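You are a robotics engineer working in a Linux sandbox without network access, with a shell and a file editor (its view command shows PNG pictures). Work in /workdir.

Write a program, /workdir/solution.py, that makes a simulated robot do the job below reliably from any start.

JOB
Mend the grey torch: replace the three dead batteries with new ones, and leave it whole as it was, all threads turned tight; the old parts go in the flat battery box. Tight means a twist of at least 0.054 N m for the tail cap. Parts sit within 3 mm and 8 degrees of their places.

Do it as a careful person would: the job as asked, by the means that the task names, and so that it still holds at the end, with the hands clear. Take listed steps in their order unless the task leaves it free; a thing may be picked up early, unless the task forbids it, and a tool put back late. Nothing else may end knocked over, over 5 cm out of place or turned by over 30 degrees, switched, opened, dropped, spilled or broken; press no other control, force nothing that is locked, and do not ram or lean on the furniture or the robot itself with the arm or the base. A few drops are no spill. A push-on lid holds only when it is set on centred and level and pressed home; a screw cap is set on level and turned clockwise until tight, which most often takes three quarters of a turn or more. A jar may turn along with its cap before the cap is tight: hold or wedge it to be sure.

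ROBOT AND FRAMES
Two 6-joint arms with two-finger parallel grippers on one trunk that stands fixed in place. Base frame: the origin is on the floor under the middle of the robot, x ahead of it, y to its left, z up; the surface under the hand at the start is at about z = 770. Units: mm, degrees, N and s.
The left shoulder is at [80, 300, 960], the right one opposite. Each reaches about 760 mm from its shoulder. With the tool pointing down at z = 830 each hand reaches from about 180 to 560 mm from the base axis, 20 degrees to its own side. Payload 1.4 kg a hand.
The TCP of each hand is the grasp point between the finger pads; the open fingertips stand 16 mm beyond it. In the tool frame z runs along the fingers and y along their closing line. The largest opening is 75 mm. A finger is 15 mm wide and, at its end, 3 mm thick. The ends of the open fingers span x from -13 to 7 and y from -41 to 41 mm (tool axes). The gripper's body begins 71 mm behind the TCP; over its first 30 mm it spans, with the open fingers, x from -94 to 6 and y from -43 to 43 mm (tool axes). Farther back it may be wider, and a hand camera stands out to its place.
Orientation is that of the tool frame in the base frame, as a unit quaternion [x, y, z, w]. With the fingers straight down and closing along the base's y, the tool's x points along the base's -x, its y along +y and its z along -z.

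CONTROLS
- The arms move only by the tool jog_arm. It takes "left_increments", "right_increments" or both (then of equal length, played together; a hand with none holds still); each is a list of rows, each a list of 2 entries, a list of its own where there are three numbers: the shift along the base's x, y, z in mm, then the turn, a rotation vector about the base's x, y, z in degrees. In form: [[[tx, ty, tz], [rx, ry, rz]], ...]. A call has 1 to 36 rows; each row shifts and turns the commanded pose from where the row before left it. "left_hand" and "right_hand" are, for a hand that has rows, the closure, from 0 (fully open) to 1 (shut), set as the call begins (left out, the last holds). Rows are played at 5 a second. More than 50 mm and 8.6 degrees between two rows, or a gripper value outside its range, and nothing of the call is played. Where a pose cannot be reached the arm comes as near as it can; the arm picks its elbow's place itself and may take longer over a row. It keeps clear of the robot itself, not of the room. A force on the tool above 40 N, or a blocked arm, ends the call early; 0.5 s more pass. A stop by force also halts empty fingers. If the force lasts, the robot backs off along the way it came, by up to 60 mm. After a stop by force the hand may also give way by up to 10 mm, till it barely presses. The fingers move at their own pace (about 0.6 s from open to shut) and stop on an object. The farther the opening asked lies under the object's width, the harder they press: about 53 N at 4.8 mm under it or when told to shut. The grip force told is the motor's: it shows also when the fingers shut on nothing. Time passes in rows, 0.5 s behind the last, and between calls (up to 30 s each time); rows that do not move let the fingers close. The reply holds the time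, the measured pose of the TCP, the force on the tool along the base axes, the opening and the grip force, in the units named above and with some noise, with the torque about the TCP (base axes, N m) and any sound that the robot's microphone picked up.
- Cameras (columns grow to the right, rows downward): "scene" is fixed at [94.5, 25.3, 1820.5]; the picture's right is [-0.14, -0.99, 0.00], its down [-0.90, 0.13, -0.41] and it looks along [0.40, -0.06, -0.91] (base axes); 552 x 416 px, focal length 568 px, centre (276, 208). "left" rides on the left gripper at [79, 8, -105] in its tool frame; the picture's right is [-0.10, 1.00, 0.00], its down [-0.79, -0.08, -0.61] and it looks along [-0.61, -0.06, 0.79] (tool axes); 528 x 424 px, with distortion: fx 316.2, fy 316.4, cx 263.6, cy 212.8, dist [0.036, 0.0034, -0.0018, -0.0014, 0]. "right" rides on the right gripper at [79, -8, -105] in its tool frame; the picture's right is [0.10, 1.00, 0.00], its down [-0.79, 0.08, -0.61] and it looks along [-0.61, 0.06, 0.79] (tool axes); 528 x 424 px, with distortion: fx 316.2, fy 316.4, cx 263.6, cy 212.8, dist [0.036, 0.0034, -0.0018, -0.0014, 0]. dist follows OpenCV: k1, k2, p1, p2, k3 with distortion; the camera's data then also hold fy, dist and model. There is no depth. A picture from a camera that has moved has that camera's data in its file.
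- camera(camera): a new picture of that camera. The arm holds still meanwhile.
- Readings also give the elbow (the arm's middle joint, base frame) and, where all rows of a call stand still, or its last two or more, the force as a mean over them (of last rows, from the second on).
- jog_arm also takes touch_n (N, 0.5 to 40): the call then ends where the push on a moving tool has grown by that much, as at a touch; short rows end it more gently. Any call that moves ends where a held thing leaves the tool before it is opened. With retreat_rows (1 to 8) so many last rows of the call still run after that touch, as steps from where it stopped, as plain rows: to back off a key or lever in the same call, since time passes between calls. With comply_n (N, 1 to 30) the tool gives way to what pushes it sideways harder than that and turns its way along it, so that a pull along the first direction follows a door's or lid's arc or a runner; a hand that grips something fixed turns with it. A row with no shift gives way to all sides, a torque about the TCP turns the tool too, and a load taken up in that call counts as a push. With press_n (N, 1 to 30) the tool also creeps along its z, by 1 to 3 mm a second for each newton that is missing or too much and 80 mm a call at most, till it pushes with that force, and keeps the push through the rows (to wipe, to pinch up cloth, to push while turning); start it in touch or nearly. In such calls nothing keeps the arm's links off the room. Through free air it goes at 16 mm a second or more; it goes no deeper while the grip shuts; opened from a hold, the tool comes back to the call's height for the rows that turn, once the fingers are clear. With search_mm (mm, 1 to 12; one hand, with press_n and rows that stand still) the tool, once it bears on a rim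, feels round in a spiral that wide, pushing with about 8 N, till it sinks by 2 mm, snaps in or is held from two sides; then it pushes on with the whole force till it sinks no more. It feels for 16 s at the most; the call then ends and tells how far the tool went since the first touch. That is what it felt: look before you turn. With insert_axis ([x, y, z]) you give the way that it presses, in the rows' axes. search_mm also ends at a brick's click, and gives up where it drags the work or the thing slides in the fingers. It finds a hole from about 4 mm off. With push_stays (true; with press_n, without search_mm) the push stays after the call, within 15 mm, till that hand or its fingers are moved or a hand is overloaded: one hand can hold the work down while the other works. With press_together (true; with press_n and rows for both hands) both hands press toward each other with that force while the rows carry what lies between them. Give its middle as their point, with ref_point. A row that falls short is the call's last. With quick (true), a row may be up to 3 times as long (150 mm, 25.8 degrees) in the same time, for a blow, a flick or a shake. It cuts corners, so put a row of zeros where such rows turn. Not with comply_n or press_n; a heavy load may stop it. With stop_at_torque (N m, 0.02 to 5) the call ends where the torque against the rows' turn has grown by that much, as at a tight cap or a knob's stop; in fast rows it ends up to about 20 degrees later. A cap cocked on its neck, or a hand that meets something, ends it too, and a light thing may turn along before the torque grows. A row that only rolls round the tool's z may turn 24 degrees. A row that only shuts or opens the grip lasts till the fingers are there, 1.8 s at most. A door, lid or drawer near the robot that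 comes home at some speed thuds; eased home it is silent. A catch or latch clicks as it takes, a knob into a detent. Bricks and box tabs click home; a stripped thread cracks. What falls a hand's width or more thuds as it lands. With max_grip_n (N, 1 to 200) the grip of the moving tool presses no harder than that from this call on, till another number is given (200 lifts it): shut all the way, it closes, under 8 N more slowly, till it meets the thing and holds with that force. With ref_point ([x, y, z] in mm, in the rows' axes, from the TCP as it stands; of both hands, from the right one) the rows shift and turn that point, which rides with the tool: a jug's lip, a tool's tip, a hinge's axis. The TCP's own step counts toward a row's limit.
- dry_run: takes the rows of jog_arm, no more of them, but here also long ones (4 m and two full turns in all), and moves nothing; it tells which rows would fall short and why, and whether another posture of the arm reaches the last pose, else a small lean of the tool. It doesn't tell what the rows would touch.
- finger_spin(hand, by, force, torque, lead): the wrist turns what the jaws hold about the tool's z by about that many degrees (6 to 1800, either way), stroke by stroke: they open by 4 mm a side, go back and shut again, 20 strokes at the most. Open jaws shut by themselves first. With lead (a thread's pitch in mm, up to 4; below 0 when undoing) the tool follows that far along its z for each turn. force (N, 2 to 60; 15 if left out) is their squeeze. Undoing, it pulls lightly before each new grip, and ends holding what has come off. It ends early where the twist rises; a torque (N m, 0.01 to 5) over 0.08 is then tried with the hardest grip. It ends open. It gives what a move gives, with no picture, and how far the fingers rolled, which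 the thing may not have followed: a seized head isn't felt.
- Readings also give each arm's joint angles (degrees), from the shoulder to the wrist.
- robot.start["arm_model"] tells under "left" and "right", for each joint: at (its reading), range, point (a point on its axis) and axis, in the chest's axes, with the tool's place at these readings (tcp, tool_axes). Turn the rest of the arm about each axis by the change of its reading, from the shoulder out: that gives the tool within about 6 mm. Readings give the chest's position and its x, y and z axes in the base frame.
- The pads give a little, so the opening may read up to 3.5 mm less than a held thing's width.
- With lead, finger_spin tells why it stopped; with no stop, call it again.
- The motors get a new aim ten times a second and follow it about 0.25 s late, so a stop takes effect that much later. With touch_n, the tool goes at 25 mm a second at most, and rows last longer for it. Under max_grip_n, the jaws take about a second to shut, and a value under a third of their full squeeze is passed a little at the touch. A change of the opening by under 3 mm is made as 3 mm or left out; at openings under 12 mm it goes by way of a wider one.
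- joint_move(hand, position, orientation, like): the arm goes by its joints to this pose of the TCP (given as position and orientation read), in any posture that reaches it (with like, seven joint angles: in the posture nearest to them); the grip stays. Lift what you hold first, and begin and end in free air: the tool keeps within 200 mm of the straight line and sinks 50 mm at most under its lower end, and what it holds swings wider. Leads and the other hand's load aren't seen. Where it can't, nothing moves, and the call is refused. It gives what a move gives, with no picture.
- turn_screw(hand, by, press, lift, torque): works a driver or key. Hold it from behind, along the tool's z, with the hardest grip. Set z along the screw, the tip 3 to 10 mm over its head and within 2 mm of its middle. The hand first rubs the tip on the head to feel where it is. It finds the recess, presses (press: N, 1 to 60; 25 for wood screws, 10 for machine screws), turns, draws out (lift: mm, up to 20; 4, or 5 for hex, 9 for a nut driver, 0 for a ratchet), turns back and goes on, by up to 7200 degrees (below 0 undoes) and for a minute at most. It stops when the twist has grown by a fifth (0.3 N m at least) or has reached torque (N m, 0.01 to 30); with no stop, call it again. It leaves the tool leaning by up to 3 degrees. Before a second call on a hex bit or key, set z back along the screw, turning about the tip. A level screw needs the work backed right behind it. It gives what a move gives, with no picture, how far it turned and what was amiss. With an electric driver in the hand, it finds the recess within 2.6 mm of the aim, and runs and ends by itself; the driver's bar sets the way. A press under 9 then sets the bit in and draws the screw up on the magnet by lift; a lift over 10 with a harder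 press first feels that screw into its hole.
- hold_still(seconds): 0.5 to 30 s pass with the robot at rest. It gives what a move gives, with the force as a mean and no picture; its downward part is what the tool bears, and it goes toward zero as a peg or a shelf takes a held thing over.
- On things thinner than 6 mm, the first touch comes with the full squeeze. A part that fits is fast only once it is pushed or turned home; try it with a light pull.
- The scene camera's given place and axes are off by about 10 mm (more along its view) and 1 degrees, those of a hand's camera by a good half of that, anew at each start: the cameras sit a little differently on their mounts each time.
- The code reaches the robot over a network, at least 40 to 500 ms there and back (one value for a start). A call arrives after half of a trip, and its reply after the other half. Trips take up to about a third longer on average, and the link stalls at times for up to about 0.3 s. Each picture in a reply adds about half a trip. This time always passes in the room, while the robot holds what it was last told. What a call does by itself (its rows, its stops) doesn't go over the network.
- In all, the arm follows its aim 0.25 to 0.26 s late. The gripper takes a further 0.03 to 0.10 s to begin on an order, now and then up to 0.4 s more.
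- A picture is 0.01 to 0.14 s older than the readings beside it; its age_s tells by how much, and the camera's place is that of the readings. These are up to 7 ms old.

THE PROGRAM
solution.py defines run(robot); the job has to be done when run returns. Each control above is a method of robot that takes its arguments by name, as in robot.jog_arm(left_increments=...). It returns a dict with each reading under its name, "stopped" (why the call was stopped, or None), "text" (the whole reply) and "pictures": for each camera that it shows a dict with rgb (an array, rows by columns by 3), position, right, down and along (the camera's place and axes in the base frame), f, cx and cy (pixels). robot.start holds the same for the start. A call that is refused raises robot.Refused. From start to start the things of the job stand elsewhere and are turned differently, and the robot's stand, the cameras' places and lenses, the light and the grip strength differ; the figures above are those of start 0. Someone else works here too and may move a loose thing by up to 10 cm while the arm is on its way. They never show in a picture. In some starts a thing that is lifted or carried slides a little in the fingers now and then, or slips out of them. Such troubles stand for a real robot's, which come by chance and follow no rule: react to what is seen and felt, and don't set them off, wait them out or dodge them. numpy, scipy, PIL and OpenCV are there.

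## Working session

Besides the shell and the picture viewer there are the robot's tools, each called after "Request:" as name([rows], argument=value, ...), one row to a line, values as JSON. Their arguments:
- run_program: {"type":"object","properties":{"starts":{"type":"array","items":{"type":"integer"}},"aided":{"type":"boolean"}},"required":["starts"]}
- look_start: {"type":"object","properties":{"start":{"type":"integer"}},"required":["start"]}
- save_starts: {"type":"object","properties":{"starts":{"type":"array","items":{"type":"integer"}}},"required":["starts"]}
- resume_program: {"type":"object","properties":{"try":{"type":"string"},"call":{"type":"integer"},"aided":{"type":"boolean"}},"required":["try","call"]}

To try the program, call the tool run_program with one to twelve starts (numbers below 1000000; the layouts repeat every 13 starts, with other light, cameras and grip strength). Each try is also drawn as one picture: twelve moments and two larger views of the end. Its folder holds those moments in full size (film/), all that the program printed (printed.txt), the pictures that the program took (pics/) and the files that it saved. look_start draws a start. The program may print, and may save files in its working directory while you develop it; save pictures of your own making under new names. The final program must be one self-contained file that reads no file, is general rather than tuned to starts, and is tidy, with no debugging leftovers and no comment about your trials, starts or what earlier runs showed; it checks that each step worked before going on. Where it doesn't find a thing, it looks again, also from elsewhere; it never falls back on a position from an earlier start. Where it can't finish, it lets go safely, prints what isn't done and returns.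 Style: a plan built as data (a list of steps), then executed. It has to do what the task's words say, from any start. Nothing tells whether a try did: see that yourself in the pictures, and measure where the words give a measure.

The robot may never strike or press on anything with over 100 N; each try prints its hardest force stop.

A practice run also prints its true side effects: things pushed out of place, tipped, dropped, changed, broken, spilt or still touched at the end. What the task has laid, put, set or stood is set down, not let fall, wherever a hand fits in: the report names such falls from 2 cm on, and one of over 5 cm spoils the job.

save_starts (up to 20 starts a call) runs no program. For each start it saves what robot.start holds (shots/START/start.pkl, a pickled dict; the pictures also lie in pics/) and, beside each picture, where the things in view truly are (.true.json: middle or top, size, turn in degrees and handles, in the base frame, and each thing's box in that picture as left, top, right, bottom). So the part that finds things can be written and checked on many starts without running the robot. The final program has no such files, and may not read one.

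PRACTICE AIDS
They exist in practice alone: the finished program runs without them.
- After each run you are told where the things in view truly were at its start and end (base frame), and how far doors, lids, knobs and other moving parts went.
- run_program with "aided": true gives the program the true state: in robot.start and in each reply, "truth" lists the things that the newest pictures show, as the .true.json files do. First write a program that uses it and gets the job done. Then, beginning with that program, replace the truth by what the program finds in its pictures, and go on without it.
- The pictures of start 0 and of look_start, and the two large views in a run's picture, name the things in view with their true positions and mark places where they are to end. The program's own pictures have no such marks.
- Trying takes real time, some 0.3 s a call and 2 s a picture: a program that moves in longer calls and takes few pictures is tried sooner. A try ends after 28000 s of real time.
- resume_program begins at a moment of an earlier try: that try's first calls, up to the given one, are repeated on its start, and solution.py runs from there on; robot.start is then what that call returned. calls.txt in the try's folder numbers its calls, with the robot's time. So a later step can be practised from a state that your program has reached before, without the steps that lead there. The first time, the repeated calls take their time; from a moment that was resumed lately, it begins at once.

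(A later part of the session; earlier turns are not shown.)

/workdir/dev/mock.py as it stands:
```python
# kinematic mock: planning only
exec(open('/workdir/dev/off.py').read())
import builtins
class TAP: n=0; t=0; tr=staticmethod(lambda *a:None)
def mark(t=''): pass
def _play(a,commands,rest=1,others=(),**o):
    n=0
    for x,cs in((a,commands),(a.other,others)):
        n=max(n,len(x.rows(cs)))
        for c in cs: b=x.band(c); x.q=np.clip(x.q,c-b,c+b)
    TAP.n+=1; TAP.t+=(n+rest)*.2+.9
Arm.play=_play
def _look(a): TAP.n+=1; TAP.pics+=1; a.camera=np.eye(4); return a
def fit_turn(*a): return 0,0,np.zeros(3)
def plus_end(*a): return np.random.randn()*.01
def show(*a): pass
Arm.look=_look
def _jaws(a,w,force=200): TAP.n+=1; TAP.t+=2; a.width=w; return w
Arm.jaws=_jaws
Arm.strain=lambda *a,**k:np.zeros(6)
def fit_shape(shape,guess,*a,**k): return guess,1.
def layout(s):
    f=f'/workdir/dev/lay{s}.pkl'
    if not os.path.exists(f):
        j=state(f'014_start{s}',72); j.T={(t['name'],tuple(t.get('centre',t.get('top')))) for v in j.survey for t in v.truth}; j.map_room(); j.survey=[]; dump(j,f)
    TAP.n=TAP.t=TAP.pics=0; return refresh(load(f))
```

```bash
cd /workdir && cat src/20_arm.py src/62_motion.py src/60_robot.py
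```

```text
# ---------------------------------------------------------------- the arms

JOINTS = [0, 1, 3, 4, 5, 6]                                # the third entry is no real joint
BAND = np.array([0.22, 0.2, 0.32, 0.42, 0.52, 0.5])         # lead that overcomes friction,
DRAG = np.array([0, 0.085, 0.09, 0.45, 0.3, 0])             # and more of it per N m of weight
WRIST = np.array([0, 0, 0, 1, 1, 1])
SUBSETS = grid(*[(0, 1)] * 6)[1:]
BACKLASH = np.array([0.165, 0.05, 0.02, 0.02, 0.06, 0.05])
FLEX = np.array([0, 0.043, 0.033, 0.29, 0.89, 0])          # degrees per N m of weight
STIFFNESS = np.radians([80, 80, 80, 10, 10, 10])           # N m per degree
TIP = 16.0                                                 # from the TCP to the fingertips
WRIST_CENTRE = np.array([-44.0, 0, -166.2])                 # in the tool frame
STILL = [[0.0, 0.0, 0.0], [0.0, 0.0, 0.0]]
# Balls (x, y, z, radius) in the tool frame that fill the hand, and one finger at no opening.
HAND_BALLS = np.vstack([grid([-76, -44, -12], [-26, 26], [-89], [23]),
                        grid([-88, 0], [-38, 0, 38], [-77], [10]),
                        [[-44, 0, -125, 38], [-44, 0, -166, 45], [86, 0, -114, 38],
                         [35, 0, -115, 22]]])
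FINGER_BALLS = np.array([[2, 1.5, 12.5, 3.5], [-5, 1.5, 12.5, 3.5], [2, 2.5, 3, 4], [-12, 2.5, 3, 4],
                         [1, 3.5, -8, 5], [-21, 3, -8, 5], [-1, 5, -21, 7], [-31, 4, -21, 7],
                         [-3, 9, -39, 11], [-43, 7, -39, 10], [-6, 12, -58, 14], [-58, 9, -58, 12]])


def finger_balls(width):
    finger = FINGER_BALLS + [0, width / 2, 0, 0]
    return np.vstack([finger, finger * [1, -1, 1, 1]])


class Arm:
    """Kinematics, calibration and friction-aware motion of one arm."""

    def __init__(self, call, start, side):
        self.call, self.side, self.other = call, side, None
        self.sign = 1 if side == "left" else -1
        model, chest = start["arm_model"][side], np.array(start["chest position"])
        self.zero = np.array(model["at"])[JOINTS]
        self.limits = np.array(model["range"])[JOINTS].T
        self.pivots = np.array(model["point"])[JOINTS] + chest
        self.axes = unit(np.array(model["axis"])[JOINTS])
        self.twists = np.zeros((6, 4, 4))
        self.twists[:, :3, :3] = np.cross(np.eye(3), self.axes[:, None])
        self.twists[:, :3, 3] = np.cross(self.pivots, self.axes)
        self.tool = frame(model["tcp"] + chest, model["tool_axes"][2], model["tool_axes"][0])
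        self.base = np.eye(4)              # from the readings' frame to the true one
        self.offset = np.zeros(6)          # true joint angles less the read ones
        self.roughness = np.ones(6)        # the friction band's width, against the usual one
        self.bias = np.zeros(6)            # the middle of that band
        self.lash = np.zeros(6)            # the side on which the gears bear, -1 to 1
        self.q = np.array(start[side + "_joint angles"])[JOINTS]
        self.read(start)
        self.command = self.first_q = self.q
        self.read_mount = inv(self.forward(self.q)) @ camera_pose(start["pictures"][side])
        self.mount = self.read_mount
        self.ground = np.zeros(3, np.float32)      # the table top's tone in this camera
        self.load, self.held_width = None, 0       # the thing in the fingers, and their opening

    # -- kinematics

    def links(self, q):
        """How each link has moved from the model's pose; q may hold many postures."""
        change = np.radians(np.asarray(q) - self.zero)[..., None, None]
        links = (np.eye(4) + np.sin(change) * self.twists
                 + (1 - np.cos(change)) * (self.twists @ self.twists))
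        total = self.base
        for joint in range(6):
            total = links[..., joint, :, :] = total @ links[..., joint, :, :]
        return links

    def forward(self, q):
        return self.links(q)[..., 5, :, :] @ self.tool

    def skeleton(self, q):
        """The tool's pose, and each joint's pivot and axis."""
        links = self.links(q)
        pivots, axes = (np.einsum("...nij,nj->...ni", links[..., :3, :3], vectors)
                        for vectors in (self.pivots, self.axes))
        return links[..., 5, :, :] @ self.tool, pivots + links[..., :3, 3], axes

    def jacobian(self, q):
        tool, pivots, axes = self.skeleton(q)
        return tool, np.vstack([np.radians(np.cross(axes, tool[:3, 3] - pivots)).T, axes.T])

    def weight(self, q):
        """Rough torque of the arm's own weight on each joint."""
        tool, pivots, axes = self.skeleton(q)
        centres = np.vstack([(pivots[:-1] + pivots[1:]) / 2, carry(tool, [-44, 0, -100])])
        loads = -np.array([0, 15, 10, 4.4, 3.9, 6.9])[:, None] * EZ / 1000
        return np.array([np.cross(centres[j:] - pivots[j], loads[j:]).sum(0) @ axes[j]
                         for j in range(6)])

    def adjust(self, offset, seat):
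        """Take joint offsets and the base's misplacement. The readings are zeroed on the
        TCP in the first pose, so there the wrist's offsets only turn the tool."""
        self.offset, self.base = offset.copy(), np.eye(4)
        wrist = gap(self.forward(self.first_q), self.forward(self.first_q + offset * WRIST))
        foot = pose(self.pivots[0])
        self.base = moved(moved(foot, wrist[:3]), seat) @ inv(foot)

    def error(self, q, lash):
        return self.offset + FLEX * self.weight(q) - BACKLASH * lash

    @property
    def at(self):
        """The true pose of the tool."""
        return self.forward(self.true_q)

    @property
    def true_q(self):
        return self.q + self.error(self.q, self.lash)

    def rough_inverse(self, goal):
        """Closed form for a yaw joint, three pitch joints and two wrist axes that meet.
        Places in the arm's plane are complex numbers: height + i * radius."""
        tool, pivots, _ = self.skeleton(np.zeros(6))
        tool, goal = inv(self.base) @ tool, inv(self.base) @ goal
        pivots = np.vstack([carry(inv(self.base), pivots[:4]), carry(tool, WRIST_CENTRE)])
        shoulder, upper, fore, last = np.diff(pivots[:, 2] + 1j * pivots[:, 0])
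        x, y, z = np.moveaxis(carry(goal, WRIST_CENTRE) - pivots[0], -1, 0)
        yaw = np.arctan2(y, x)
        r = turn(np.degrees(-yaw)[..., None] * EZ) @ goal[..., :3, :3] @ tool[:3, :3].T
        pitch = np.arctan2(-self.sign * r[..., 0, 1], -self.sign * r[..., 2, 1])
        roll = np.arctan2(-self.sign * r[..., 1, 0], self.sign * r[..., 1, 2])
        span = z + 1j * np.hypot(x, y) - shoulder - last * np.exp(1j * pitch)
        bend = (abs(span) ** 2 - abs(upper) ** 2 - abs(fore) ** 2) / abs(2 * upper * fore)
        elbow = np.where(abs(bend) < 1, np.arccos(np.clip(bend, -1, 1)), 1 - bend)
        elbow = elbow - np.angle(fore / upper)
        lift = np.angle(span / (upper + fore * np.exp(1j * elbow)))
        return wrap(np.degrees(np.stack([-self.sign * yaw, lift, elbow, pitch - lift - elbow,
                                         np.arccos(np.clip(r[..., 1, 1], -1, 1)), roll], -1)))

    def inverse(self, goal):
        """The joint angles that give a pose, or each of many."""
        q = self.rough_inverse(goal)
        return q + np.clip(q - self.rough_inverse(self.forward(q)), -1, 1)

    def margin(self, q):
        """How far the nearest joint is from its end, or the elbow from being stretched."""
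        read = q - self.offset
        return np.minimum(np.minimum(read - self.limits[0], self.limits[1] - read).min(-1),
                          q[..., 2] - 25)

    def solve(self, goal):
        q = self.inverse(goal)
        if np.min(self.margin(q)) < -3:
            raise Trouble(f"the {self.side} hand cannot reach that far")
        return q

    def balls(self, q, width, load):
        """Balls that fill the arm and hand, and those of the fingers with their load."""
        tool, pivots, axes = self.skeleton(q)
        forearm = np.insert(np.linspace(pivots[..., 2, :], pivots[..., 3, :], 6, axis=-2), 3, 42, -1)
        motor = np.insert(pivots[..., 4:5, :] + 25 * self.sign * axes[..., 4:5, :], 3, 38, -1)
        tips = finger_balls(width)
        if load is not None:
            tips = np.vstack([tips, place_balls(load.grip, load.shape.balls)])
        return (np.concatenate([forearm, motor, place_balls(tool, HAND_BALLS)], -2),
                place_balls(tool, tips))

    # -- readings and motion

    def read(self, reply):
        """Take in a reply; the finer position reading sharpens the joint angles."""
        q = np.array(reply[self.side + "_joint angles"])[JOINTS]
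        tool, jacobian = self.jacobian(q)
        shift, miss = jacobian[:3], carry(self.base, reply[self.side + "_position"]) - tool[:3, 3]
        q = q + shift.T @ np.linalg.solve(shift @ shift.T + 4 * np.eye(3), miss)
        self.lash = np.clip(self.lash + (q - self.q) / np.maximum(BACKLASH, 0.1), -1, 1)
        self.q = q
        self.width = reply[self.side + "_grip_width"]
        self.force = np.array(reply[self.side + "_wrist_force"])
        self.moment = np.array(reply[self.side + "_moment"])

    def rows(self, commands):
        """The rows that lead through joint commands."""
        rows, last = [], self.forward(self.command)
        for command in commands:
            self.command = np.clip(command, self.limits[0] + 1, self.limits[1] - 1)
            tool = self.forward(self.command)
            step, last = gap(tool, last), tool
            parts = int(max(norm(step[:3]) / 45, norm(step[3:]) / 8.4)) + 1
            rows += [(step.reshape(2, 3) @ self.base[:3, :3] / parts).tolist()] * parts
        return rows

    def play(self, commands, rest=1, others=(), **options):
        """Run through joint commands; others are commands for the other arm meanwhile."""
        rows = {self: self.rows(commands)}
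        if len(others):
            rows[self.other] = self.other.rows(others)
        count = max(map(len, rows.values())) + rest
        for first in range(0, count, 36):
            for arm in rows:
                padded = rows[arm] + [STILL] * (count - len(rows[arm]))
                options[arm.side + "_increments"] = padded[first:first + 36]
            reply = self.call("jog_arm", **options)
            if reply["stopped"]:
                for arm in rows:
                    arm.command = arm.q
                raise Trouble(reply["stopped"])
        for arm in self, self.other:
            if arm.load is not None and arm.width < arm.held_width - 5:
                raise Trouble(f"the {arm.load.name} has slipped")

    def strain(self, q, force, point):
        """The lead of the joints' commands with which the tool exerts a force at a point."""
        tool, jacobian = self.jacobian(q)
        moment = np.cross(point - tool[:3, 3], force) / 1000
        return jacobian.T @ np.r_[np.degrees(force) / 1000, moment] / STIFFNESS

    def band(self, q):
        return self.roughness * (BAND + DRAG * np.abs(self.weight(q)))

    def leading(self, path):
        """Commands for a run through true joint angles: each joint is led by its friction."""
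        commands, last, lean = [], self.true_q, np.zeros(6)
        for q in path:
            band = self.band(q)
            lean = np.clip(lean + 4 * (q - last) / band, -1, 1)
            self.bias = self.bias * np.exp(-norm(q - last) / 100)
            commands.append(q - self.error(q, self.lash) + self.bias + band * lean)
            last = q
        return commands

    def follow(self, path, rest=1):
        self.play(self.leading(path), rest)
        if norm(gap(self.forward(self.command), self.forward(self.q))) > 30:
            raise Trouble(f"the {self.side} hand fell short")

    def learn(self, before):
        """Correct the friction band from how the joints have come to rest in free air."""
        lag, motion, band = self.command - self.q - self.bias, self.q - before, self.band(self.q)
        slid = np.abs(motion) > 0.12
        way = np.sign(np.where(slid, motion, lag))
        surprise = (lag - way * band) * np.where(slid, lag * way > 0, np.abs(lag) > band)
        self.bias = np.clip(self.bias + 0.45 * surprise, -1.5, 1.5)
        self.roughness = np.clip(self.roughness + 0.08 * way * surprise / band, 0.6, 1.6)

    def line(self, goals, pace=25.0):
        """True joint angles along the straight ways from pose to pose, pace mm apart."""
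        tools = [self.at]
        for goal in goals:
            start, step = tools[-1], gap(goal, tools[-1])
            count = int(max(norm(step[:3]) / pace, norm(step[3:]) / min(7.5, pace))) + 1
            tools += [moved(start, step * share) for share in np.arange(1, count + 1) / count]
        return list(self.solve(np.array(tools[1:])))

    def swing(self, goal_q, start=None):
        """True joint angles along the straight way in joint space."""
        q = self.true_q if start is None else start
        count = int(norm((goal_q - q) * [1.3, 1.3, 1.3, 1, 1, 1]) / 7) + 1
        return list(np.linspace(q, goal_q, count + 1)[1:])

    def settle(self, goal, within, tries=10):
        """Creep up on a pose. Joints land a little at random, so few are moved at a time."""
        slack, learnt = max(1.3, within), (self.bias, self.roughness)
        scale = np.repeat([1 / within, 1 / slack], 3)
        for count in range(tries):
            tool, jacobian = self.jacobian(self.true_q)
            miss, jacobian = gap(goal, tool) * scale, jacobian * scale[:, None]
            if norm(miss.reshape(2, 3)).max() < 1 + (count / 8) ** 2:
                return
            used = jacobian * SUBSETS[:, None]
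            steps = np.linalg.solve(used.transpose(0, 2, 1) @ used + 0.02 / slack ** 2 * np.eye(6),
                                    (miss @ used)[..., None])[..., 0] * SUBSETS
            scatter = 0.1 ** 2 * (used ** 2).sum((1, 2))
            step = steps[(norm(miss - steps @ jacobian.T) ** 2 + scatter).argmin()]
            before = self.q
            self.play([self.q + self.bias + step + np.sign(step) * (self.band(self.q) - 0.08)])
            self.learn(before)
        print("  unsettled", TAP.n, gap(goal, self.at))  #D
        self.bias, self.roughness = learnt         # something other than friction holds the arm

    def go(self, goal, within=None, pace=25.0):
        self.follow(self.line([goal], pace), rest=2)
        if within:
            self.settle(goal, within)

    def back_off(self, distance):
        """Draw the hand straight back, as far as the joints allow."""
        path = self.inverse(back(self.at, np.linspace(0, distance, distance // 8 + 2)))
        self.follow(path[np.minimum.accumulate(self.margin(path)) > -3][1:], 2)

    def jaws(self, width, force=200):
        """Open the fingers to a width, or shut them with a force. Returns the opening."""
        self.play([], 2, max_grip_n=force, **{self.side + "_hand": 1 - width / 75})
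        return self.width

    def look(self):
        picture = self.call("camera", camera=self.side)["pictures"][self.side]
        return View(picture, self)


    # -- keeping clear

    def clearance(self, postures, width=None, touched=None):
        """The room left around arms in the given postures, many at once. With touched, a list
        of things that are worked on, the fingers may meet those, the table and each other."""
        balls = [arm.balls(q, arm.width if width is None or arm.load else width, arm.load)
                 for arm, q in postures.items()]
        resting = [place_balls(thing.at, thing.shape.balls) for thing in self.things
                   if thing.holder is None and thing not in (touched or [])]
        gaps = []
        for (body, tips), q in zip(balls, postures.values()):
            for part in (body, tips) if np.ndim(q) > 1 else ():
                gaps.append((self.room.distance(part[..., :3]) - part[..., 3]).min(-1))
                gaps += [ball_gap(part, np.vstack(resting))] if resting else []
                if part is body or touched is None:
                    gaps.append((part[..., 2] - part[..., 3]).min(-1) - self.room.top)
        if len(balls) == 2:
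            pairs = list(itertools.product(*balls))
            gaps += [ball_gap(*pair) for pair in (pairs if touched is None else pairs[:3])]
            gaps.append(ball_gap(*(body[..., :7, :] for body, _ in balls)) - FOREARMS_APART)
        return np.min(gaps, 0)

    def choose(self, ranges, lay_out, width, touched, what):
        """The values within ranges that suit best.

        lay_out(*values) gives, for many values at once, a cost and a list of moments, each
        a dict of tool poses by arm. All moments have to be in reach and clear."""
        def rate(values):
            cost, moments = lay_out(*values.T)
            moments = [{arm: arm.inverse(tool) for arm, tool in each.items()} for each in moments]
            margin = np.min([arm.margin(q) for each in moments for arm, q in each.items()], 0)
            way = sum(norm(q - arm.q) for arm, q in moments[0].items())
            cost = cost + shortfall(margin, 3, 14) + way / 300
            total = np.full(len(values), np.inf)
            for batch in np.array_split(np.argsort(cost), len(values) // 100):
                if cost[batch[0]] < np.sort(total)[9]:
                    room = np.min([self.clearance({arm: q[batch] for arm, q in each.items()},
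                                                  width, touched) for each in moments], 0)
                    total[batch] = cost[batch] + shortfall(room, 1, 16)
            return total

        (low, high), random = np.array(ranges, float).T, self.random
        values = random.uniform(low, high, (min(200 * 3 ** len(ranges), 12000), len(ranges)))
        for scatter in (0.08, 0.05, 0.025, 0.012, 0):
            total = rate(values)
            best = values[np.argsort(total)[:10]]
            nearby = best + scatter * (high - low) * random.normal(size=(40,) + best.shape)
            values = np.clip(np.vstack([best, *nearby]), low, high)
        print("  choose", what, best[0], round(total.min(), 2))  #D
        globals()["WHY"] = lambda v=best[0]: explain(self, lay_out, v, width, touched)  #D
        if total.min() >= UNFIT:
            WHY()  #D
            raise OutOfReach(f"there is no room or reach to {what}")
        return best[0]

    def travel(self, arm, goal):
        """Go to a pose through free air, by way of other postures where need be."""
        def route(*stops):
            stops = [start, *stops, end]
            return np.array([q for a, b in zip(stops, stops[1:]) for q in [a] + arm.swing(b, a)])

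        def mouth_up(path):
            tools = arm.forward(path)
            axes = (tools @ arm.load.grip)[:, :3, 2]
            lifts = np.maximum(angle(axes, EZ) - 86, 0)[:, None] * unit(np.cross(axes, EZ))
            return arm.inverse(pose(tools[:, :3, 3], turn(lifts) @ tools[:, :3, :3]))

        def is_free(path, ample):
            path = np.linspace(path[:-1], path[1:], 3, axis=1).reshape(-1, 6)
            room = self.clearance({arm: path, arm.other: arm.other.true_q})
            way = np.r_[0, np.cumsum(norm(np.diff(path, axis=0)))]
            needed = np.minimum(room[0] + 0.7 * way, room[-1] + 0.7 * (way[-1] - way))
            return (room + 2 > np.minimum(needed, ample)).all() and arm.margin(path).min() > -3

        start, end, random = arm.true_q, arm.solve(goal), self.random
        escapes = [[arm.inverse(moved(back(tool, away), [0, arm.sign * aside, rise]))
                    for away, aside, rise in grid([0, 40], [0, 50], [0, 40, 90])]
                   for tool in (arm.at, goal)]
        paths = [route()] + [route(*stops) for stops in itertools.product(*escapes)]
        for scatter in np.linspace(8, 30, 500):
            middle = random.normal(random.dirichlet([1, 1, 1]) @ [start, end, HOME], scatter)
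            paths.append(route(random.choice(escapes[0]), middle, random.choice(escapes[1])))
        paths.sort(key=len)
        spills = arm.load is not None and arm.load.spills
        path = next((path for ample in (22, 6) for path in (map(mouth_up, paths) if spills else paths)
                     if is_free(path, ample)), None)
        if path is None:
            print("    way", start.round(), end.round(), self.clearance({arm: route(), arm.other: arm.other.true_q}).round())  #D
            raise Trouble(f"the {arm.side} hand finds no free way")
        arm.follow(path[1:], 3)

    def make_way(self, arm, *goals):
        """Take an arm out of the way of the other one, which is to take the given poses."""
        def gaps(q):
            mine = np.concatenate(arm.balls(q, arm.width, arm.load), -2)
            return np.array([ball_gap(balls, busy.reshape(-1, 4)) for balls in mine])

        busy = np.hstack(arm.other.balls(arm.other.inverse(np.array(goals)), 50, arm.other.load))
        if gaps(arm.true_q[None]) > 45:
            return
        if arm.load is None:
            return self.travel(arm, arm.forward(HOME))

        def aside(x, y, z, yaw):
            return pose(np.stack([x, y, z], -1), turn(np.multiply.outer(yaw, EZ)) @ arm.at[:3, :3])

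        def lay_out(*values):
            tool = aside(*values)
            return (shortfall(gaps(arm.inverse(tool)), 45, 60) + self.room.peril(tool[:, :3, 3])
                    + norm(tool[:, :3, 3] - arm.at[:3, 3]) / 200), [{arm: tool}]

        self.travel(arm, aside(*self.choose([(200, 480), (-350, 350), (850, 980), (-60, 60)],
                                            lay_out, None, None, "make way")))

    def tilt_together(self, about, degrees):
        """Turn both hands as one, so that the z axis of the pose about rises, and back again."""
        left, right = self.arms
        middle, start, relative = pose(about[:3, 3]), right.at, inv(right.at) @ left.at
        for share in 0.33, 0.67, 1, 0.67, 0.33, 0:
            tilt = spin(share * degrees * unit(np.cross(about[:3, 2], EZ)))
            goal = middle @ tilt @ inv(middle) @ start
            path = right.line([goal], 4)
            left.play(left.leading(left.solve(right.forward(path) @ relative)), 2,
                      right.leading(path))
            print("  tilt", TAP.n, gap(inv(right.at) @ left.at, relative))  #D
            left.settle(right.at @ relative, 2.5)

    def press(self, force, point, rows=3):
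        """Have the left hand push on what the right one holds, and that one push back."""
        left, right = (np.linspace(arm.command, arm.q + arm.bias
                                   + arm.strain(arm.true_q, arm.sign * force, point), rows + 1)[1:]
                       for arm in self.arms)
        self.left.play(left, 2, right)

    def relax(self):
        self.press(np.zeros(3), np.zeros(3), 1)

# ---------------------------------------------------------------- the robot as a whole

HOME = np.array([-4.0, 3, 108, 69, 90, -4])
# Joint angles, the same for either arm, from which the camera sees the middle of the table.
SURVEY = [[55, 5, 80, 75, 105, -5], [0, 10, 110, 55, 45, -95], [5, -20, 85, 65, 80, -60],
          [50, 15, 100, 40, 115, -95], [45, 0, 145, -25, 105, -105], [50, -5, 130, 10, 125, 15],
          [55, 15, 100, 35, 125, 45], [50, 5, 105, 35, 115, 70], [60, 10, 90, 60, 130, 35],
          [55, 15, 90, 60, 125, 70], [40, 25, 70, 75, 100, 75], [0, 15, 75, 80, 50, 50],
          [5, 5, 135, -20, 45, 70], [0, 20, 80, 75, 55, 15]]
GAZE = frame([79, 0, -105], heading(180, 65), EX)           # a line of sight past the fingers
FOREARMS_APART = 24                                        # the robot lets them come no nearer
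UNFIT = 100
FOUND = 0.3                                                # edges this strong show a thing


def shortfall(value, least, ample):
    """A cost that is nil for an ample value, and makes one under the least unfit."""
    lack = np.maximum(ample - value, 0) / (ample - least)
    return np.where(lack > 1, UNFIT + lack, 3 * lack ** 2)


def no_cost(*_):
    return 0


class Body:
    """Both arms, and the link to the robot."""

    def __init__(self, robot):
        self.robot = robot
        self.arms = [Arm(self.call, robot.start, side) for side in ("left", "right")]
        self.left, self.right = self.arms
        self.left.other, self.right.other = self.right, self.left
        self.survey, self.room = [], None
        self.things, self.missing = [], set()      # the loose things, and those to be sought
        self.random = np.random.default_rng(0)

    def call(self, name, **options):
        try:
            reply = getattr(self.robot, name)(**options)
        except self.robot.Refused as refusal:
            for arm in self.arms:
                arm.command = arm.q
            raise Trouble(f"the robot refuses: {refusal}") from refusal
        if "left_position" in reply:
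            for arm in self.arms:
                arm.read(reply)
        return reply

    def calibrate(self):
        """Find how the cameras sit on the hands and by how much the joints read wrong."""
        self.survey = []
        for arm in self.arms:
            arm.go(arm.forward(HOME))
            arm.go(frame([400, 320 * arm.sign, 1060], heading(0, -12), -EZ))
            views = []
            for width in (25, 75):
                arm.jaws(width)
                views.append(arm.look())
            arm.mount, misfit = fit_mount(arm, views)
            print(arm.side, "mount", gap(arm.mount, arm.read_mount), misfit)  #D
            arm.follow(arm.swing(HOME), 0)
            for q in SURVEY:
                arm.follow(arm.swing(q), 4)
                self.survey.append(arm.look())
            arm.follow(arm.swing(HOME))
        misfit = fit_offsets(self.arms, self.survey)
        print("offsets", self.left.offset, self.right.offset, misfit)  #D

    def map_room(self):
        patch = grid(range(330, 460, 6), range(-20, 200, 6), [TABLE_Z])
        for arm in self.arms:
            views = [view for view in self.survey if view.side == arm.side]
            tones = consensus([view.values(view.tone, patch) for view in views])
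            tones = tones[np.argsort(tones.sum(1))]
            arm.ground = np.median(tones[len(tones) // 6:len(tones) * 2 // 3], 0)
            for view in views:
                view.ground = arm.ground
        self.room = Room(self.survey)
```

```bash
cd /workdir && for s in 22 28 34; do echo == $s; awk '/put the carrier back/{f=1} f' runs/046_start$s/log.txt | grep -E "feel|both|pull|TROUBLE|twists|mark|choose turn|tail cap" | cut -c1-170 | head -60; done
```

```text
== 22
  TROUBLE 865 ['carry_out', 'insert_carrier', 'hold', 'pick', 'close_in', 'measure']
  both [ 0.6 -1.8 15.1] [-0.4 -3.6 15.1] [-1.6  3.6 17.4] [-4.9  3.5 15.4]
  TROUBLE 917 ['carry_out', 'insert_carrier']
  both [ 0.3 -3.1 16.5] [-0.3 -5.1 16. ] [-0.6  4.7 18.1] [-4.8  4.6 16.3]
  TROUBLE 943 ['carry_out', 'insert_carrier']
  both [ 0.9 -3.1 14.5] [-1.4  0.7 14.8] [-0.8 -0.7 12.9] [ 0.1 -0.9 14.2]
== mark 978 t=1466 put the carrier back 01:18 306 MB
  choose pick up the tail cap [-137.13    0.51] 0.66
  measure 981 l tail cap [-1.3 -0.2 -0.9  0.  -0.  -0. ] 0.64
  measure 984 l tail cap [ 0.1  0.3  0.3  0.  -0.1  0. ] 0.64
  measure 987 l tail cap [-0.   0.6 -0.5  0.1 -0.1  0. ] 0.56
  grip 994 tail cap 28.2
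  choose turn the cap [268.19  80.89 851.1  126.61  60.66   6.73  11.04   0.11] 4.18
  measure 1002 l tail cap [-0.5 -0.3  1.7  1.3 -1.3 -0. ] 0.52
  measure 1011 l tail cap [ 0.1 -0.4 -0.6 -0.8  1.3 -0.8] 0.55
  measure 1011 r tail cap [ 1.2  0.5 -1.4  1.1 -1.7  1.1] 0.59
  both [-0.7  3.6 12. ] [-1.1  2.1 12.6] [-1.3  3.4 11.4] [-1.   3.3 11.5]
  feel 1017 0 5 [ 9.6 -0.4 -1.7  0.3 15.7 -0.2] 5.0 4.0
  feel 1019 0 11 [ 7.6 -1.7 -4.1 -0.1 16.2  0.3] 9.0 12.0
  feel 1021 3 5 [12.5 -0.8 -2.7  0.1 16.2 -0.1] 6.0 6.0
  feel 1023 5 5 [15.8 -0.7 -2.8 -0.  16.3  0.4] 7.0 8.0
  feel 1025 6 5 [16.6 -0.9 -3.2 -0.  16.4  0.1] 9.0 9.0
  feel 1027 3 6 [14.6  0.5 -2.9 -0.2 11.2 -0.2] 7.0 8.0
  feel 1029 3 6 [13.2  0.8 -2.7 -0.3  6.  -0.4] 7.0 8.0
  feel 1031 2 6 [12.7  1.6 -1.9 -0.3  1.7  0.1] 8.0 8.0
  feel 1033 0 6 [10.5  1.5 -1.7 -0.4  0.7  0.1] 9.0 7.0
    T rel tail cap [-0.6  0.2 47.6]
    T rel tail cap [-0.1  0.5 46.9]
  pull 1040 0 1.8 28.2
  pull 1041 5 4.1 28.2
  pull 1042 9 6.1 28.2
  choose turn the cap [291.84 -50.   851.82 135.95  59.66 -14.64 -19.51   0.18] 3.98
  grip 1065 tail cap 28.2
  grip 1081 tail cap 27.9
  grip 1096 tail cap 27.9
  grip 1112 tail cap 28.2
  twists [0.01 0.04 0.03 0.04 0.03 0.04 0.03 0.02 0.04 0.03 0.03 0.04 0.05 0.04 0.04 0.06 0.08 0.05 0.07 0.06 0.07 0.05 0.04 0.04 0.07 0.05 0.05 0.15 0.3 ]
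== mark 1120 t=1684 screw the tail cap tight 01:31 306 MB
== mark 1143 t=1715 free the right hand 01:33 306 MB
== mark 1150 t=1728 find the flat battery box 01:34 306 MB
== mark 1178 t=1772 box dead cell 1 01:38 377 MB
== mark 1209 t=1824 box dead cell 2 01:43 378 MB
== mark 1238 t=1866 box dead cell 3 01:47 378 MB
== mark 1257 t=1897 stand the torch up in its place 01:48 378 MB
== mark 1258 t=1905 end 01:49 378 MB
== 28
  TROUBLE 925 ['carry_out', 'insert_carrier']
  both [-2.4 -0.1 14.9] [-2.7 -0.1 15. ] [ 1.7  5.  15.7] [ 1.8  3.7 15.4]
== mark 954 t=1585 put the carrier back 01:21 339 MB
  choose pick up the tail cap [171.3    0.34] 0.52
  measure 957 l tail cap [-0.6  1.5 -0.7  0.   0.  -0. ] 0.68
  measure 962 l tail cap [-0.   0.1 -0.7 -0.  -0.   0. ] 0.62
  measure 965 l tail cap [ 0.3  0.4 -0.3 -0.   0.  -0. ] 0.54
  grip 971 tail cap 28.2
  choose turn the cap [362.66  -8.66 862.85 132.17  32.03 -24.61  19.94   0.88] 4.66
  measure 981 l tail cap [ 0.7  0.1 -0.2 -0.  -0.6 -0. ] 0.58
  measure 990 l tail cap [-2.7 -0.2  2.9  1.7 -1.   3.4] 0.63
  measure 990 r tail cap [ 3.8 -0.3 -4.5 -0.4  0.2 -0.7] 0.53
  both [ 3.2  1.4 14.1] [ 2.5 -1.6 18. ] [ 2.4  2.2 14.5] [ 3.4 -0.6 16. ]
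  feel 996 0 5 [ 8.2 -3.7 -1.  -0.  15.9  0.5] 4.0 5.0
  feel 998 0 11 [ 6.5 -4.  -3.2 -0.1 16.  -0.1] 7.0 10.0
  feel 1000 3 5 [11.6 -3.8 -2.5  0.1 16.3  0.3] 5.0 9.0
  feel 1002 5 5 [13.9 -3.2 -2.2  0.1 16.   0.1] 7.0 9.0
  feel 1004 6 5 [ 59.9  -9.8 -13.3   0.9   6.5   2.2] 3.0 3.0
  feel 1006 3 6 [ 84.  -10.9 -29.    0.1   6.6   0.3] 4.0 3.0
  feel 1008 3 6 [102.8 -10.7 -41.4   0.1   2.6   0.4] 4.0 4.0
  feel 1010 2 6 [108.8 -16.  -59.   -0.9  -0.4  -0.1] 5.0 5.0
  feel 1012 0 6 [101.1 -12.6 -73.6   0.2   2.2   0. ] 7.0 5.0
    T rel tail cap [ -1.2 -90.8 -25. ]
screw the tail cap tight: the left hand fell short
  TROUBLE 1014 ['carry_out', 'screw_cap', 'start_thread', 'lean_along', 'play']
  choose turn the cap [271.64  -9.06 850.   119.2   56.65   4.7    9.23   0.19] 3.35
  measure 1024 l tail cap [-3.5  1.1  4.   0.2 -1.2  0.8] 0.87
  measure 1060 l tail cap [-0.8  0.1  0.4  0.3 -0.   0.2] 0.65
  measure 1060 r tail cap [ 2.9 -1.9 -3.1 -1.1  1.4 -1.3] 0.31
  both [ 7.8 -9.  15.4] [ 8.9 -8.7 14.4] [ 8.7 -7.6 12.8] [ 9.1 -8.7 13.6]
  feel 1074 0 5 [ 5.1 21.8 -0.1 -0.4 18.3 -3.7] 9.0 6.0
  feel 1076 0 11 [ 3.8 28.8 -6.8  1.9 19.1 -3.4] 11.0 13.0
  feel 1078 3 5 [ 23.5  47.3 -19.    5.5  14.5  -1.4] 5.0 4.0
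  feel 1080 5 5 [ 62.2  72.3 -29.5   5.3  12.9  -2.6] 6.0 4.0
  feel 1082 6 5 [122.4 101.2 -41.7   5.9  11.7  -3. ] 6.0 3.0
screw the tail cap tight: the left hand fell short
  TROUBLE 1084 ['carry_out', 'screw_cap', 'start_thread', 'feel_in', 'lean_along', 'play']
screw the tail cap tight: the left hand fell short
  TROUBLE 1085 ['carry_out', 'recover', 'relax', 'press', 'play']
screw the tail cap tight: the left hand fell short
  TROUBLE 1087 ['carry_out', 'recover', 'back_off', 'follow', 'play']
screw the tail cap tight: the left hand fell short
  TROUBLE 1089 ['carry_out', 'recover', 'back_off', 'follow', 'play']
screw the tail cap tight: the left hand fell short
  TROUBLE 1091 ['carry_out', 'recover', 'back_off', 'follow', 'play']
FAILED screw the tail cap tight
== mark 1091 t=1786 end 01:32 339 MB
== 34
  TROUBLE 878 ['carry_out', 'insert_carrier']
  both [ 1.   1.3 16.4] [ 0.6  2.2 16.5] [ 0.8  2.5 18.1] [ 0.8  2.4 17.3]
  TROUBLE 905 ['carry_out', 'insert_carrier']
  both [-2.4 -0.  14.5] [-1.3 -3.1 15.3] [ 0.2 -1.5 15.1] [-2.1 -1.9 15.6]
== mark 942 t=1630 put the carrier back 01:26 252 MB
  choose pick up the tail cap [-172.25    0.18] 0.67
  measure 945 l tail cap [-1.3  1.6 -0.1 -0.   0.   0. ] 0.64
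  measure 948 l tail cap [ 0.6  0.2 -0.7  0.  -0.   0. ] 0.58
  measure 951 l tail cap [ 0.6 -0.1 -0.3 -0.  -0.1  0. ] 0.56
  grip 953 tail cap 28.0
  choose turn the cap [284.72 -62.01 850.   116.2   59.82  10.49  14.35   0.78] 3.78
  measure 961 l tail cap [ 0.7  0.1  0.2  0.4 -3.6  0. ] 0.54
  measure 972 l tail cap [-2.6 -1.6  0.5 -2.2  3.5 -2.6] 0.55
  measure 972 r tail cap [ 1.4  1.2 -2.6  0.1  0.1  0. ] 0.49
  both [ 1.5 -3.2 12.9] [ 0.9 -0.1 13.4] [ 3.  -1.3 10.7] [ 1.  -1.7 11.5]
  feel 978 0 5 [ 9.  -0.9 -2.2 -0.  16.1  0. ] 7.0 6.0
  feel 980 0 11 [ 9.1 -1.6 -3.9 -0.1 16.   0. ] 12.0 12.0
  feel 982 3 5 [12.7 -0.3 -2.9  0.1 15.4  0.4] 6.0 7.0
  feel 984 5 5 [14.6  0.3 -3.   0.1 15.7  0.5] 7.0 9.0
  feel 986 6 5 [15.9  1.  -3.   0.2 15.9  0.2] 8.0 8.0
  feel 988 3 6 [13.4  3.1 -4.7  0.6 11.6  0.1] 9.0 8.0
  feel 990 3 6 [14.5  2.7 -3.8  0.2  6.   0.5] 9.0 8.0
  feel 992 2 6 [14.8  2.9 -3.   0.2  0.6  0.4] 8.0 8.0
  feel 994 0 6 [11.8  2.8 -3.4 -0.2  0.9  0.2] 9.0 8.0
    T rel tail cap [ 0.2  0.8 46.5]
    T rel tail cap [-0.4  1.  46.5]
  pull 1001 0 1.7 28.0
  pull 1002 5 4.3 28.0
  pull 1003 9 6.2 28.0
  choose turn the cap [340.28 -26.03 850.7  124.76  46.93  -6.75  -1.81   0.25] 3.3
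  grip 1026 tail cap 28.0
  grip 1043 tail cap 28.0
  grip 1057 tail cap 28.0
  grip 1076 tail cap 28.0
  twists [-0.    0.04  0.04  0.07  0.05  0.02  0.04  0.04  0.02  0.05  0.06  0.05  0.07  0.06  0.05  0.05  0.04  0.05  0.04  0.03  0.05  0.05  0.05  0.04  0.03  0.03  0.0
== mark 1084 t=1882 screw the tail cap tight 01:43 252 MB
== mark 1097 t=1901 end 01:44 254 MB
```

```bash
cd /workdir && cat dev/ed.py && cat src/55_things.py && grep -n "SPIGOT\|^PLUS_FACE\|^SPRUNG\|^MOUTH\|^CARRIER_END\|^SEAT" src/45_shapes.py
```

```text
def sub(p,*pairs):
    import glob
    p=glob.glob('/workdir/src/'+p+'*')[0] if '/' not in p else p
    s=open(p).read()
    for a,b in zip(pairs[::2],pairs[1::2]):
        assert s.count(a)==1,(p,a,s.count(a)); s=s.replace(a,b)
    open(p,'w').write(s)
def redef(p,name,text):
    """replace a def/class (any indent) by text"""
    import glob,re
    p=glob.glob('/workdir/src/'+p+'*')[0]; L=open(p).read().split('\n')
    i=[k for k,l in enumerate(L) if re.match(r' *(def|class) '+name+r'\b',l)]; assert len(i)==1,(name,i); i=i[0]
    ind=len(L[i])-len(L[i].lstrip()); j=i+1
    while j<len(L) and (not L[j].strip() or len(L[j])-len(L[j].lstrip())>ind): j+=1
    while not L[j-1].strip(): j-=1
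    L[i:j+(0 if text else 1)]=text.strip('\n').split('\n') if text else []; open(p,'w').write('\n'.join(L))
# ---------------------------------------------------------------- the things of the job

class Thing:
    """A loose part. Its z axis points to the torch's tail, or to a cell's plus end.

    likeness tells how to spot it. It is always set down so that the arm taker can lift it
    again with the grasp usual."""

    def __init__(self, name, shape, likeness, taker, usual):
        self.name, self.shape, self.likeness = name, shape, likeness
        self.taker, self.usual = taker, usual
        self.place = None                  # its pose, while it rests
        self.holder = self.grasp = None    # the arm that holds it, and how
        self.grip = None                   # its pose in that arm's tool,
        self.sighted = None                # and the same as the other hand last saw it
        self.doubt = 360                   # how far it may be turned about its axis unseen
        self.spills = False                # whether its z axis must never point down

    @property
    def at(self):
        return self.place if self.holder is None else self.holder.at @ self.sighted

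    def seen_at(self, where):
        self.place = where
        if self.holder is not None:
            self.sighted = inv(self.holder.at) @ where

    def squared(self):
        """Its grip, centred and squared as the fingers make it."""
        axis = self.grip[:3, 2]
        axis = axis * (EY if abs(axis[1]) > 0.7 else 1 - EY)
        return frame(self.grip[:3, 3] * (1 - EY), axis, self.grip[:3, 0])

    def pass_to(self, arm):
        """Note that an arm, or none, holds it from now on."""
        self.place = self.at
        if self.holder is not None:
            self.holder.load = None
        self.holder = arm
        if arm is not None:
            arm.load, arm.held_width, self.grip = self, arm.width, inv(arm.at) @ self.place
            self.grip = self.sighted = self.squared()
        self.doubt = np.hypot(self.doubt, 12)


class Grasp:
    """A way to hold a round thing, at any turn about its axis.

    The point of the axis at the height along lies depth beyond the TCP. At a pitch of 0 the
    axis points along the tool's x, and at 90 to the wrist; pitches holds the ranges allowed."""

    def __init__(self, along, depth, pitches, opening, width, force, within=0.8):
        self.along, self.depth, self.pitches = along, depth, np.array(pitches, float)
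        self.opening, self.width, self.force, self.within = opening, width, force, within

    def pitch(self, share):
        index, rest = np.divmod(np.minimum(share, 0.999) * len(self.pitches), 1)
        low, high = self.pitches[np.int_(index)].T
        return low + rest * (high - low)

    def grip(self, share):
        """The thing's pose in the tool; share (0 to 1) picks one of the pitches."""
        return back(frame([-0.4, 0, self.depth], heading(0, -self.pitch(share)), EY), self.along)


class EndGrasp(Grasp):
    """A grasp with a finger on each end."""

    def grip(self, share):
        return frame([-1.5, 0, self.depth], heading(self.pitch(share)), EZ)


class EitherWay(Grasp):
    """A grasp for a thing whose ends are alike: along counts toward the camera's side."""

    def grip(self, share):
        return back(super().grip(share), -2 * self.along * (self.pitch(share) > 90))


def twirl(degrees):
    return spin(np.multiply.outer(degrees, EZ))


def placed(x, y, z, bearing, elevation):
    """A round thing's pose, given by its place and the heading of its axis."""
    place = np.stack(np.broadcast_arrays(x, y, z), -1)
    return frame(place, heading(bearing, elevation), heading(bearing + 90))


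def aim(where, grip, swivel):
    """The tool's pose for a grip on a round thing. The swivel about the thing's axis is
    counted from where the fingers point down or, at an upright thing, ahead."""
    around = frame(where[..., :3, 3], where[..., :3, 2],
                   np.where(np.abs(where[..., 2:3, 2]) > 0.95, EX, -EZ))
    return around @ twirl(swivel - azimuth(grip[..., 2, :3] + 0.2 * grip[..., 0, :3])) @ inv(grip)


def facing(grip):
    """The same grip on a round thing, but with its x axis toward the wrist."""
    return frame(grip[..., :3, 3], grip[..., :3, 2], -EZ)


def raised(a, height):
    return pose(np.multiply.outer(height, EZ)) @ a


END_OVER_END = spin(180 * EX)
BY_TAIL = Grasp(43, 0, [(40, 95)], 56, 27.5, 45, within=1)
BY_BARREL = Grasp(6, 6, [(0, 0)], 50, 27.5, 50, within=1)
BY_CAP = Grasp(3.5, TIP, [(90, 90)], 46, 27.5, 30)
BY_ENDS = EndGrasp(0, 7, [(90, 90), (-90, -90)], 72, 52.8, 45)
BY_WAIST = Grasp(7, 9, [(180, 180)], 42, 20.5, 35, within=1)
FOR_TURNING = EitherWay(5, 9, [(0, 0), (180, 180)], 42, 20.5, 35, within=1)
BY_TOP = Grasp(8, 13.5, [(25, 37), (143, 155)], 28, 9.4, 30)
BY_MIDDLE = Grasp(-7, 14, [(0, 0), (180, 180)], 24, 9, 50)
BY_NEAR_END = EitherWay(12, 13.5, [(20, 30), (200, 210)], 24, 9.4, 30)
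BY_FAR_END = EitherWay(-12, 13.5, [(12, 26), (192, 206)], 24, 9.4, 30)
FROM_SLOT = Grasp(0, 15, [(0, 0), (180, 180)], 15, 8.6, 200)
UPRIGHT = (BY_TAIL, BY_CAP)                # the grasps for things that stand


273:SEAT = 6.6
274:SPRUNG = 1.7                               # by how much its spring shifts a cell toward plus
275:PLUS_FACE = frame(21.3 * EZ, EX, EZ)       # on a cell
276:CARRIER_END = 26.2
277:MOUTH = 38.0                               # from the middle of the torch to its open end
278:SPIGOT = np.array([12.5, 0, -3.8])          # a point on the lip of the cap's threaded ring
284:CAP_SHAPE = Shape((0, 0, 14.1, 0, 14.5, "olive"), (0, 0, SPIGOT[0], SPIGOT[2], 0, None),
```

```bash
cd /workdir && cat dev/t16.py dev/all.py dev/harness.py
```

```text
exec(open('/workdir/dev/mock.py').read())
def _grip(s,a,t,g): a.jaws(g.width); t.grasp=g
Body.grip=_grip
Job.sunk=lambda *a:20
Job.stands_proud=lambda *a:np.zeros(2)
Job.measure_both=lambda s,*a:[a.look() for a in s.arms]
TAP.rel=TAP.tr
def _free(s,f):
    for _ in f: s.relax()
    if f[0]==0: return False
    s.left.go(back(s.left.at,40)); return True
Job.comes_free=_free
def _tight(s):
    for p in s.strokes(-1): s.left.follow(p); s.let_go(s.left); return 500
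Job.turn_tight=_tight
Room.find_box=lambda *a:True
_p=print
def print(*a,**k):
    if V_ or 'TROUBLE' in str(a[0]) or ':' in str(a[0]) or str(a[0]).startswith(('---','    ')): _p(*a,**k)
V_=os.environ.get('V')
for s in map(int,sys.argv[1:]):
    j=layout(s); j.torch.shape=TORCH_SHAPE; j.cap.shape=CAP_SHAPE; [setattr(d,'shape',DEAD_SHAPE) for d in j.dead]; t=time.time(); j.torch_place=j.torch.place=pose(np.array([p for n,p in j.T if n=='torch'][0])-[3,0,2.5]); j.things=[j.torch]+j.fresh; print('---',s,j.room.edge)
    j.room.box[:2,3]=np.array([p for n,p in j.T if n=='flat battery box'][0][:2])-[3,0]
    for c,p in zip(j.fresh,sorted([p for n,p in j.T if n=='new white battery'],key=lambda p:p[1])): c.place=pose(np.array(p)-[3,0,2.5]); c.shape=RACKED_SHAPE
    for st in make_plan(j)[2:]:
        if not carry_out(j,*st): _p('FAILED'); break
        if st[0]=='take out the carrier': j.carrier.sighted=j.carrier.grip=j.carrier.grip@twirl(s*60+30)
        print(st[0],round(TAP.t))
    _p(round(time.time()-t,1),round(TAP.t),TAP.n,TAP.pics,'torch off',gap(j.torch.at,j.torch_place)[:3].round())
def main(j): whole(j)
# ---- development harness
import pickle,time,os,traceback
np.set_printoptions(precision=2,suppress=True,linewidth=200)
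LIMIT=[1900]
class Tap:
    def __init__(s,robot,n=0): s.rb=robot; s.Refused=getattr(robot,'Refused',ZeroDivisionError); s.start=robot.start; s.n=n; s.log=[]; s.things=robot.start.get('truth',[]); s.truth={t['name']:t for t in s.things}; s.t=0
    def __getattr__(s,name):
        def f(**kw):
            if s.t>LIMIT[0]: raise SystemError('time limit')
            r=getattr(s.rb,name)(**kw); s.n+=1; s.t=r.get('time',s.t)
            if r.get('truth'): s.things=r['truth']; s.truth.update({t['name']:t for t in s.things})
            extra=[l for l in r['text'].split('\n') if not l.startswith(('time','left_','right_','chest','taken','left joints allow','right joints allow','head pan','stops so far'))]
            if r['stopped'] or extra: print('  !',s.n,name,r['stopped'],[e[:150] for e in extra])
            s.log.append((s.n,name,kw,{k:v for k,v in r.items() if k not in('pictures','truth')})); return r
        return f
    def tr(s,*names):
        for t in s.things:
            if t['name'] in names: print('    T',t['name'],t.get('centre',t.get('top')),'yaw',t.get('yaw'),'tilt',t.get('tilt'),t.get('foot_top_z',''),t.get('now',''))
    def rel(s,name):
        T={t['name']:t for t in s.things}
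        try: print('    T rel',name,(np.subtract(T[name]['centre'],T['torch']['centre'])@frame([0,0,0],-np.array(T['grey torch zoom head']['axis']),EZ)[:3,:3]).round(1))
        except KeyError: pass
    def phase(s,where): return true_phase(s.things,where)
def true_phase(things,where):
    c=[t['centre'] for t in things if t['name']=='battery carrier']
    if not c: return None
    v=[(np.subtract(t['centre'],c[0]),t['name']) for t in things if 'centre' in t]
    v=[x@where[:3,:3] for x,n in v if n.endswith('battery') and norm(x)<8.3 or n.endswith('contact spring') and norm(x)<30]
    return round(float(np.degrees(np.angle(np.exp(3j*np.radians(azimuth(np.array(v)))).sum()))/3)) if v else None
def _vget(v): return {k:x for k,x in v.__dict__.items() if k not in('colour','tone','grey','free')}|{'_free':np.packbits(v.free>0)}
def _vset(v,d):
    if isinstance(d.get('hands'),dict): d['hands']=list(d['hands'].values())
    v.loads=[]; v.__dict__.update(d); v.free=np.unpackbits(v.__dict__.pop('_free')).reshape(v.rgb.shape[:2])
View.__getstate__,View.__setstate__=_vget,_vset
import types,copyreg
class Pk(pickle.Pickler):
    def persistent_id(s,o):
        if isinstance(o,Tap): return 'TAP'
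        if isinstance(o,(Grasp,Shape)):
            for k,x in list(globals().items()):
                if x is o and k.isupper(): return k
        if isinstance(o,(type,types.FunctionType)) and globals().get(o.__name__) is o and o.__module__==Tap.__module__: return o.__name__
class Up(pickle.Unpickler):
    def persistent_load(s,p): return globals().get(p)
def dump(o,f):
    with open(f,'wb') as h: Pk(h).dump(o)
def load(f): return Up(open(f,'rb')).load()
VIEWS={}; _look=Arm.look
def look(a,*p,**k):
    v=_look(a,*p,**k); v.n=TAP.n; v.truth=TAP.things; v.tag='/'.join(f.name for f in traceback.extract_stack()[-5:-1]); VIEWS[v.n]=v; flush(7); return v
def flush(keep):
    with open('views.pkl','ab') as h:
        while len(VIEWS)>keep: n=min(VIEWS); Pk(h).dump({n:VIEWS.pop(n)})
Arm.look=look
_fit=fit_shape
def fit_shape(shape,guess,spread,views,about=None):
    r=_fit(shape,guess,spread,views,about)
    views[-1].__dict__.setdefault('fits',[]).append((shape,guess,*r)); return r
def explain(s,lay_out,v,width,touched):
    c,ms=lay_out(*np.array([v],float).T); print('    cost',np.round(c,2),np.round(v,1))
    for m in ms:
        q={a:a.inverse(t) for a,t in m.items()}
        print('     ',[(a.side,x[0].round(),a.margin(x)[0].round()) for a,x in q.items()],'room',s.clearance(q,width,touched).round(1))
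def mark(tag=''):
    import resource
    if JOB.things: JOB.survey=[]
    if tag!='end': JOB.last_step=tag
    dump(JOB,f'state_{TAP.n}.pkl'); print(f'== mark {TAP.n} t={TAP.t:.0f} {tag}',time.strftime('%H:%M'),resource.getrusage(0).ru_maxrss//1024,'MB')
def whole(j,until=None):
    plan=make_plan(j); names=[p[0] for p in plan]; last=getattr(j,'last_step',None)
    for st in plan[names.index(last)+1 if last in names else 0:]:
        if not carry_out(j,*st): print('FAILED',st[0]); return
        if st[0]==until or os.path.exists('/workdir/STOP'): return
def refresh(J):
    C=globals().get('Job',Body); fresh=C.__new__(C); J.__class__=C
    class R0: start=pickle.load(open('/workdir/shots/1/start.pkl','rb'))
    fresh.__init__(R0)
    for o,f in zip([J]+J.arms,[fresh]+fresh.arms):
        o.__dict__.pop('band',0)
        for k,x in f.__dict__.items(): o.__dict__.setdefault(k,x)
    for k,x in J.__dict__.items():
        for t in (x if isinstance(x,list) else [x]):
            if isinstance(t,Thing):
                if hasattr(t,'taker'): t.taker=getattr(J,t.taker.side)
                t.__dict__.setdefault('sighted',t.grip)
                for kk,xx in fresh.cap.__dict__.items(): t.__dict__.setdefault(kk,xx)
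    for a in J.arms: a.twists[:,:3,:3]=np.cross(np.eye(3),a.axes[:,None]); a.twists[:,:3,3]=np.cross(a.pivots,a.axes)
    J.carrier.shape=carrier_shape(J.paints)
    J.left.other,J.right.other=J.right,J.left; return J
def dev(robot,main,resume):
    global TAP,JOB
    TAP=Tap(robot,resume[1] if resume else 0); import sys; out=sys.stdout; sys.stdout=open('log.txt','w',buffering=1)
    if resume: JOB=refresh(load(f'/workdir/runs/{resume[0]}/state_{resume[1]}.pkl'))
    else: JOB=globals().get('Job',Body)(TAP)
    try: main(JOB)
    except Exception: print(traceback.format_exc()); print(traceback.format_exc()[-200:],file=out)
    finally: mark('end'); flush(0); dump(TAP.log,'log.pkl'); sys.stdout=out
def show(a,tag=''): print(tag,'#',TAP.n,a.side,a.at[:3,3],'q',a.q.round(1),'F',a.force,'M',a.moment,'w',a.width)
ASLANT=BY_NEAR_END; Block=Tub
```

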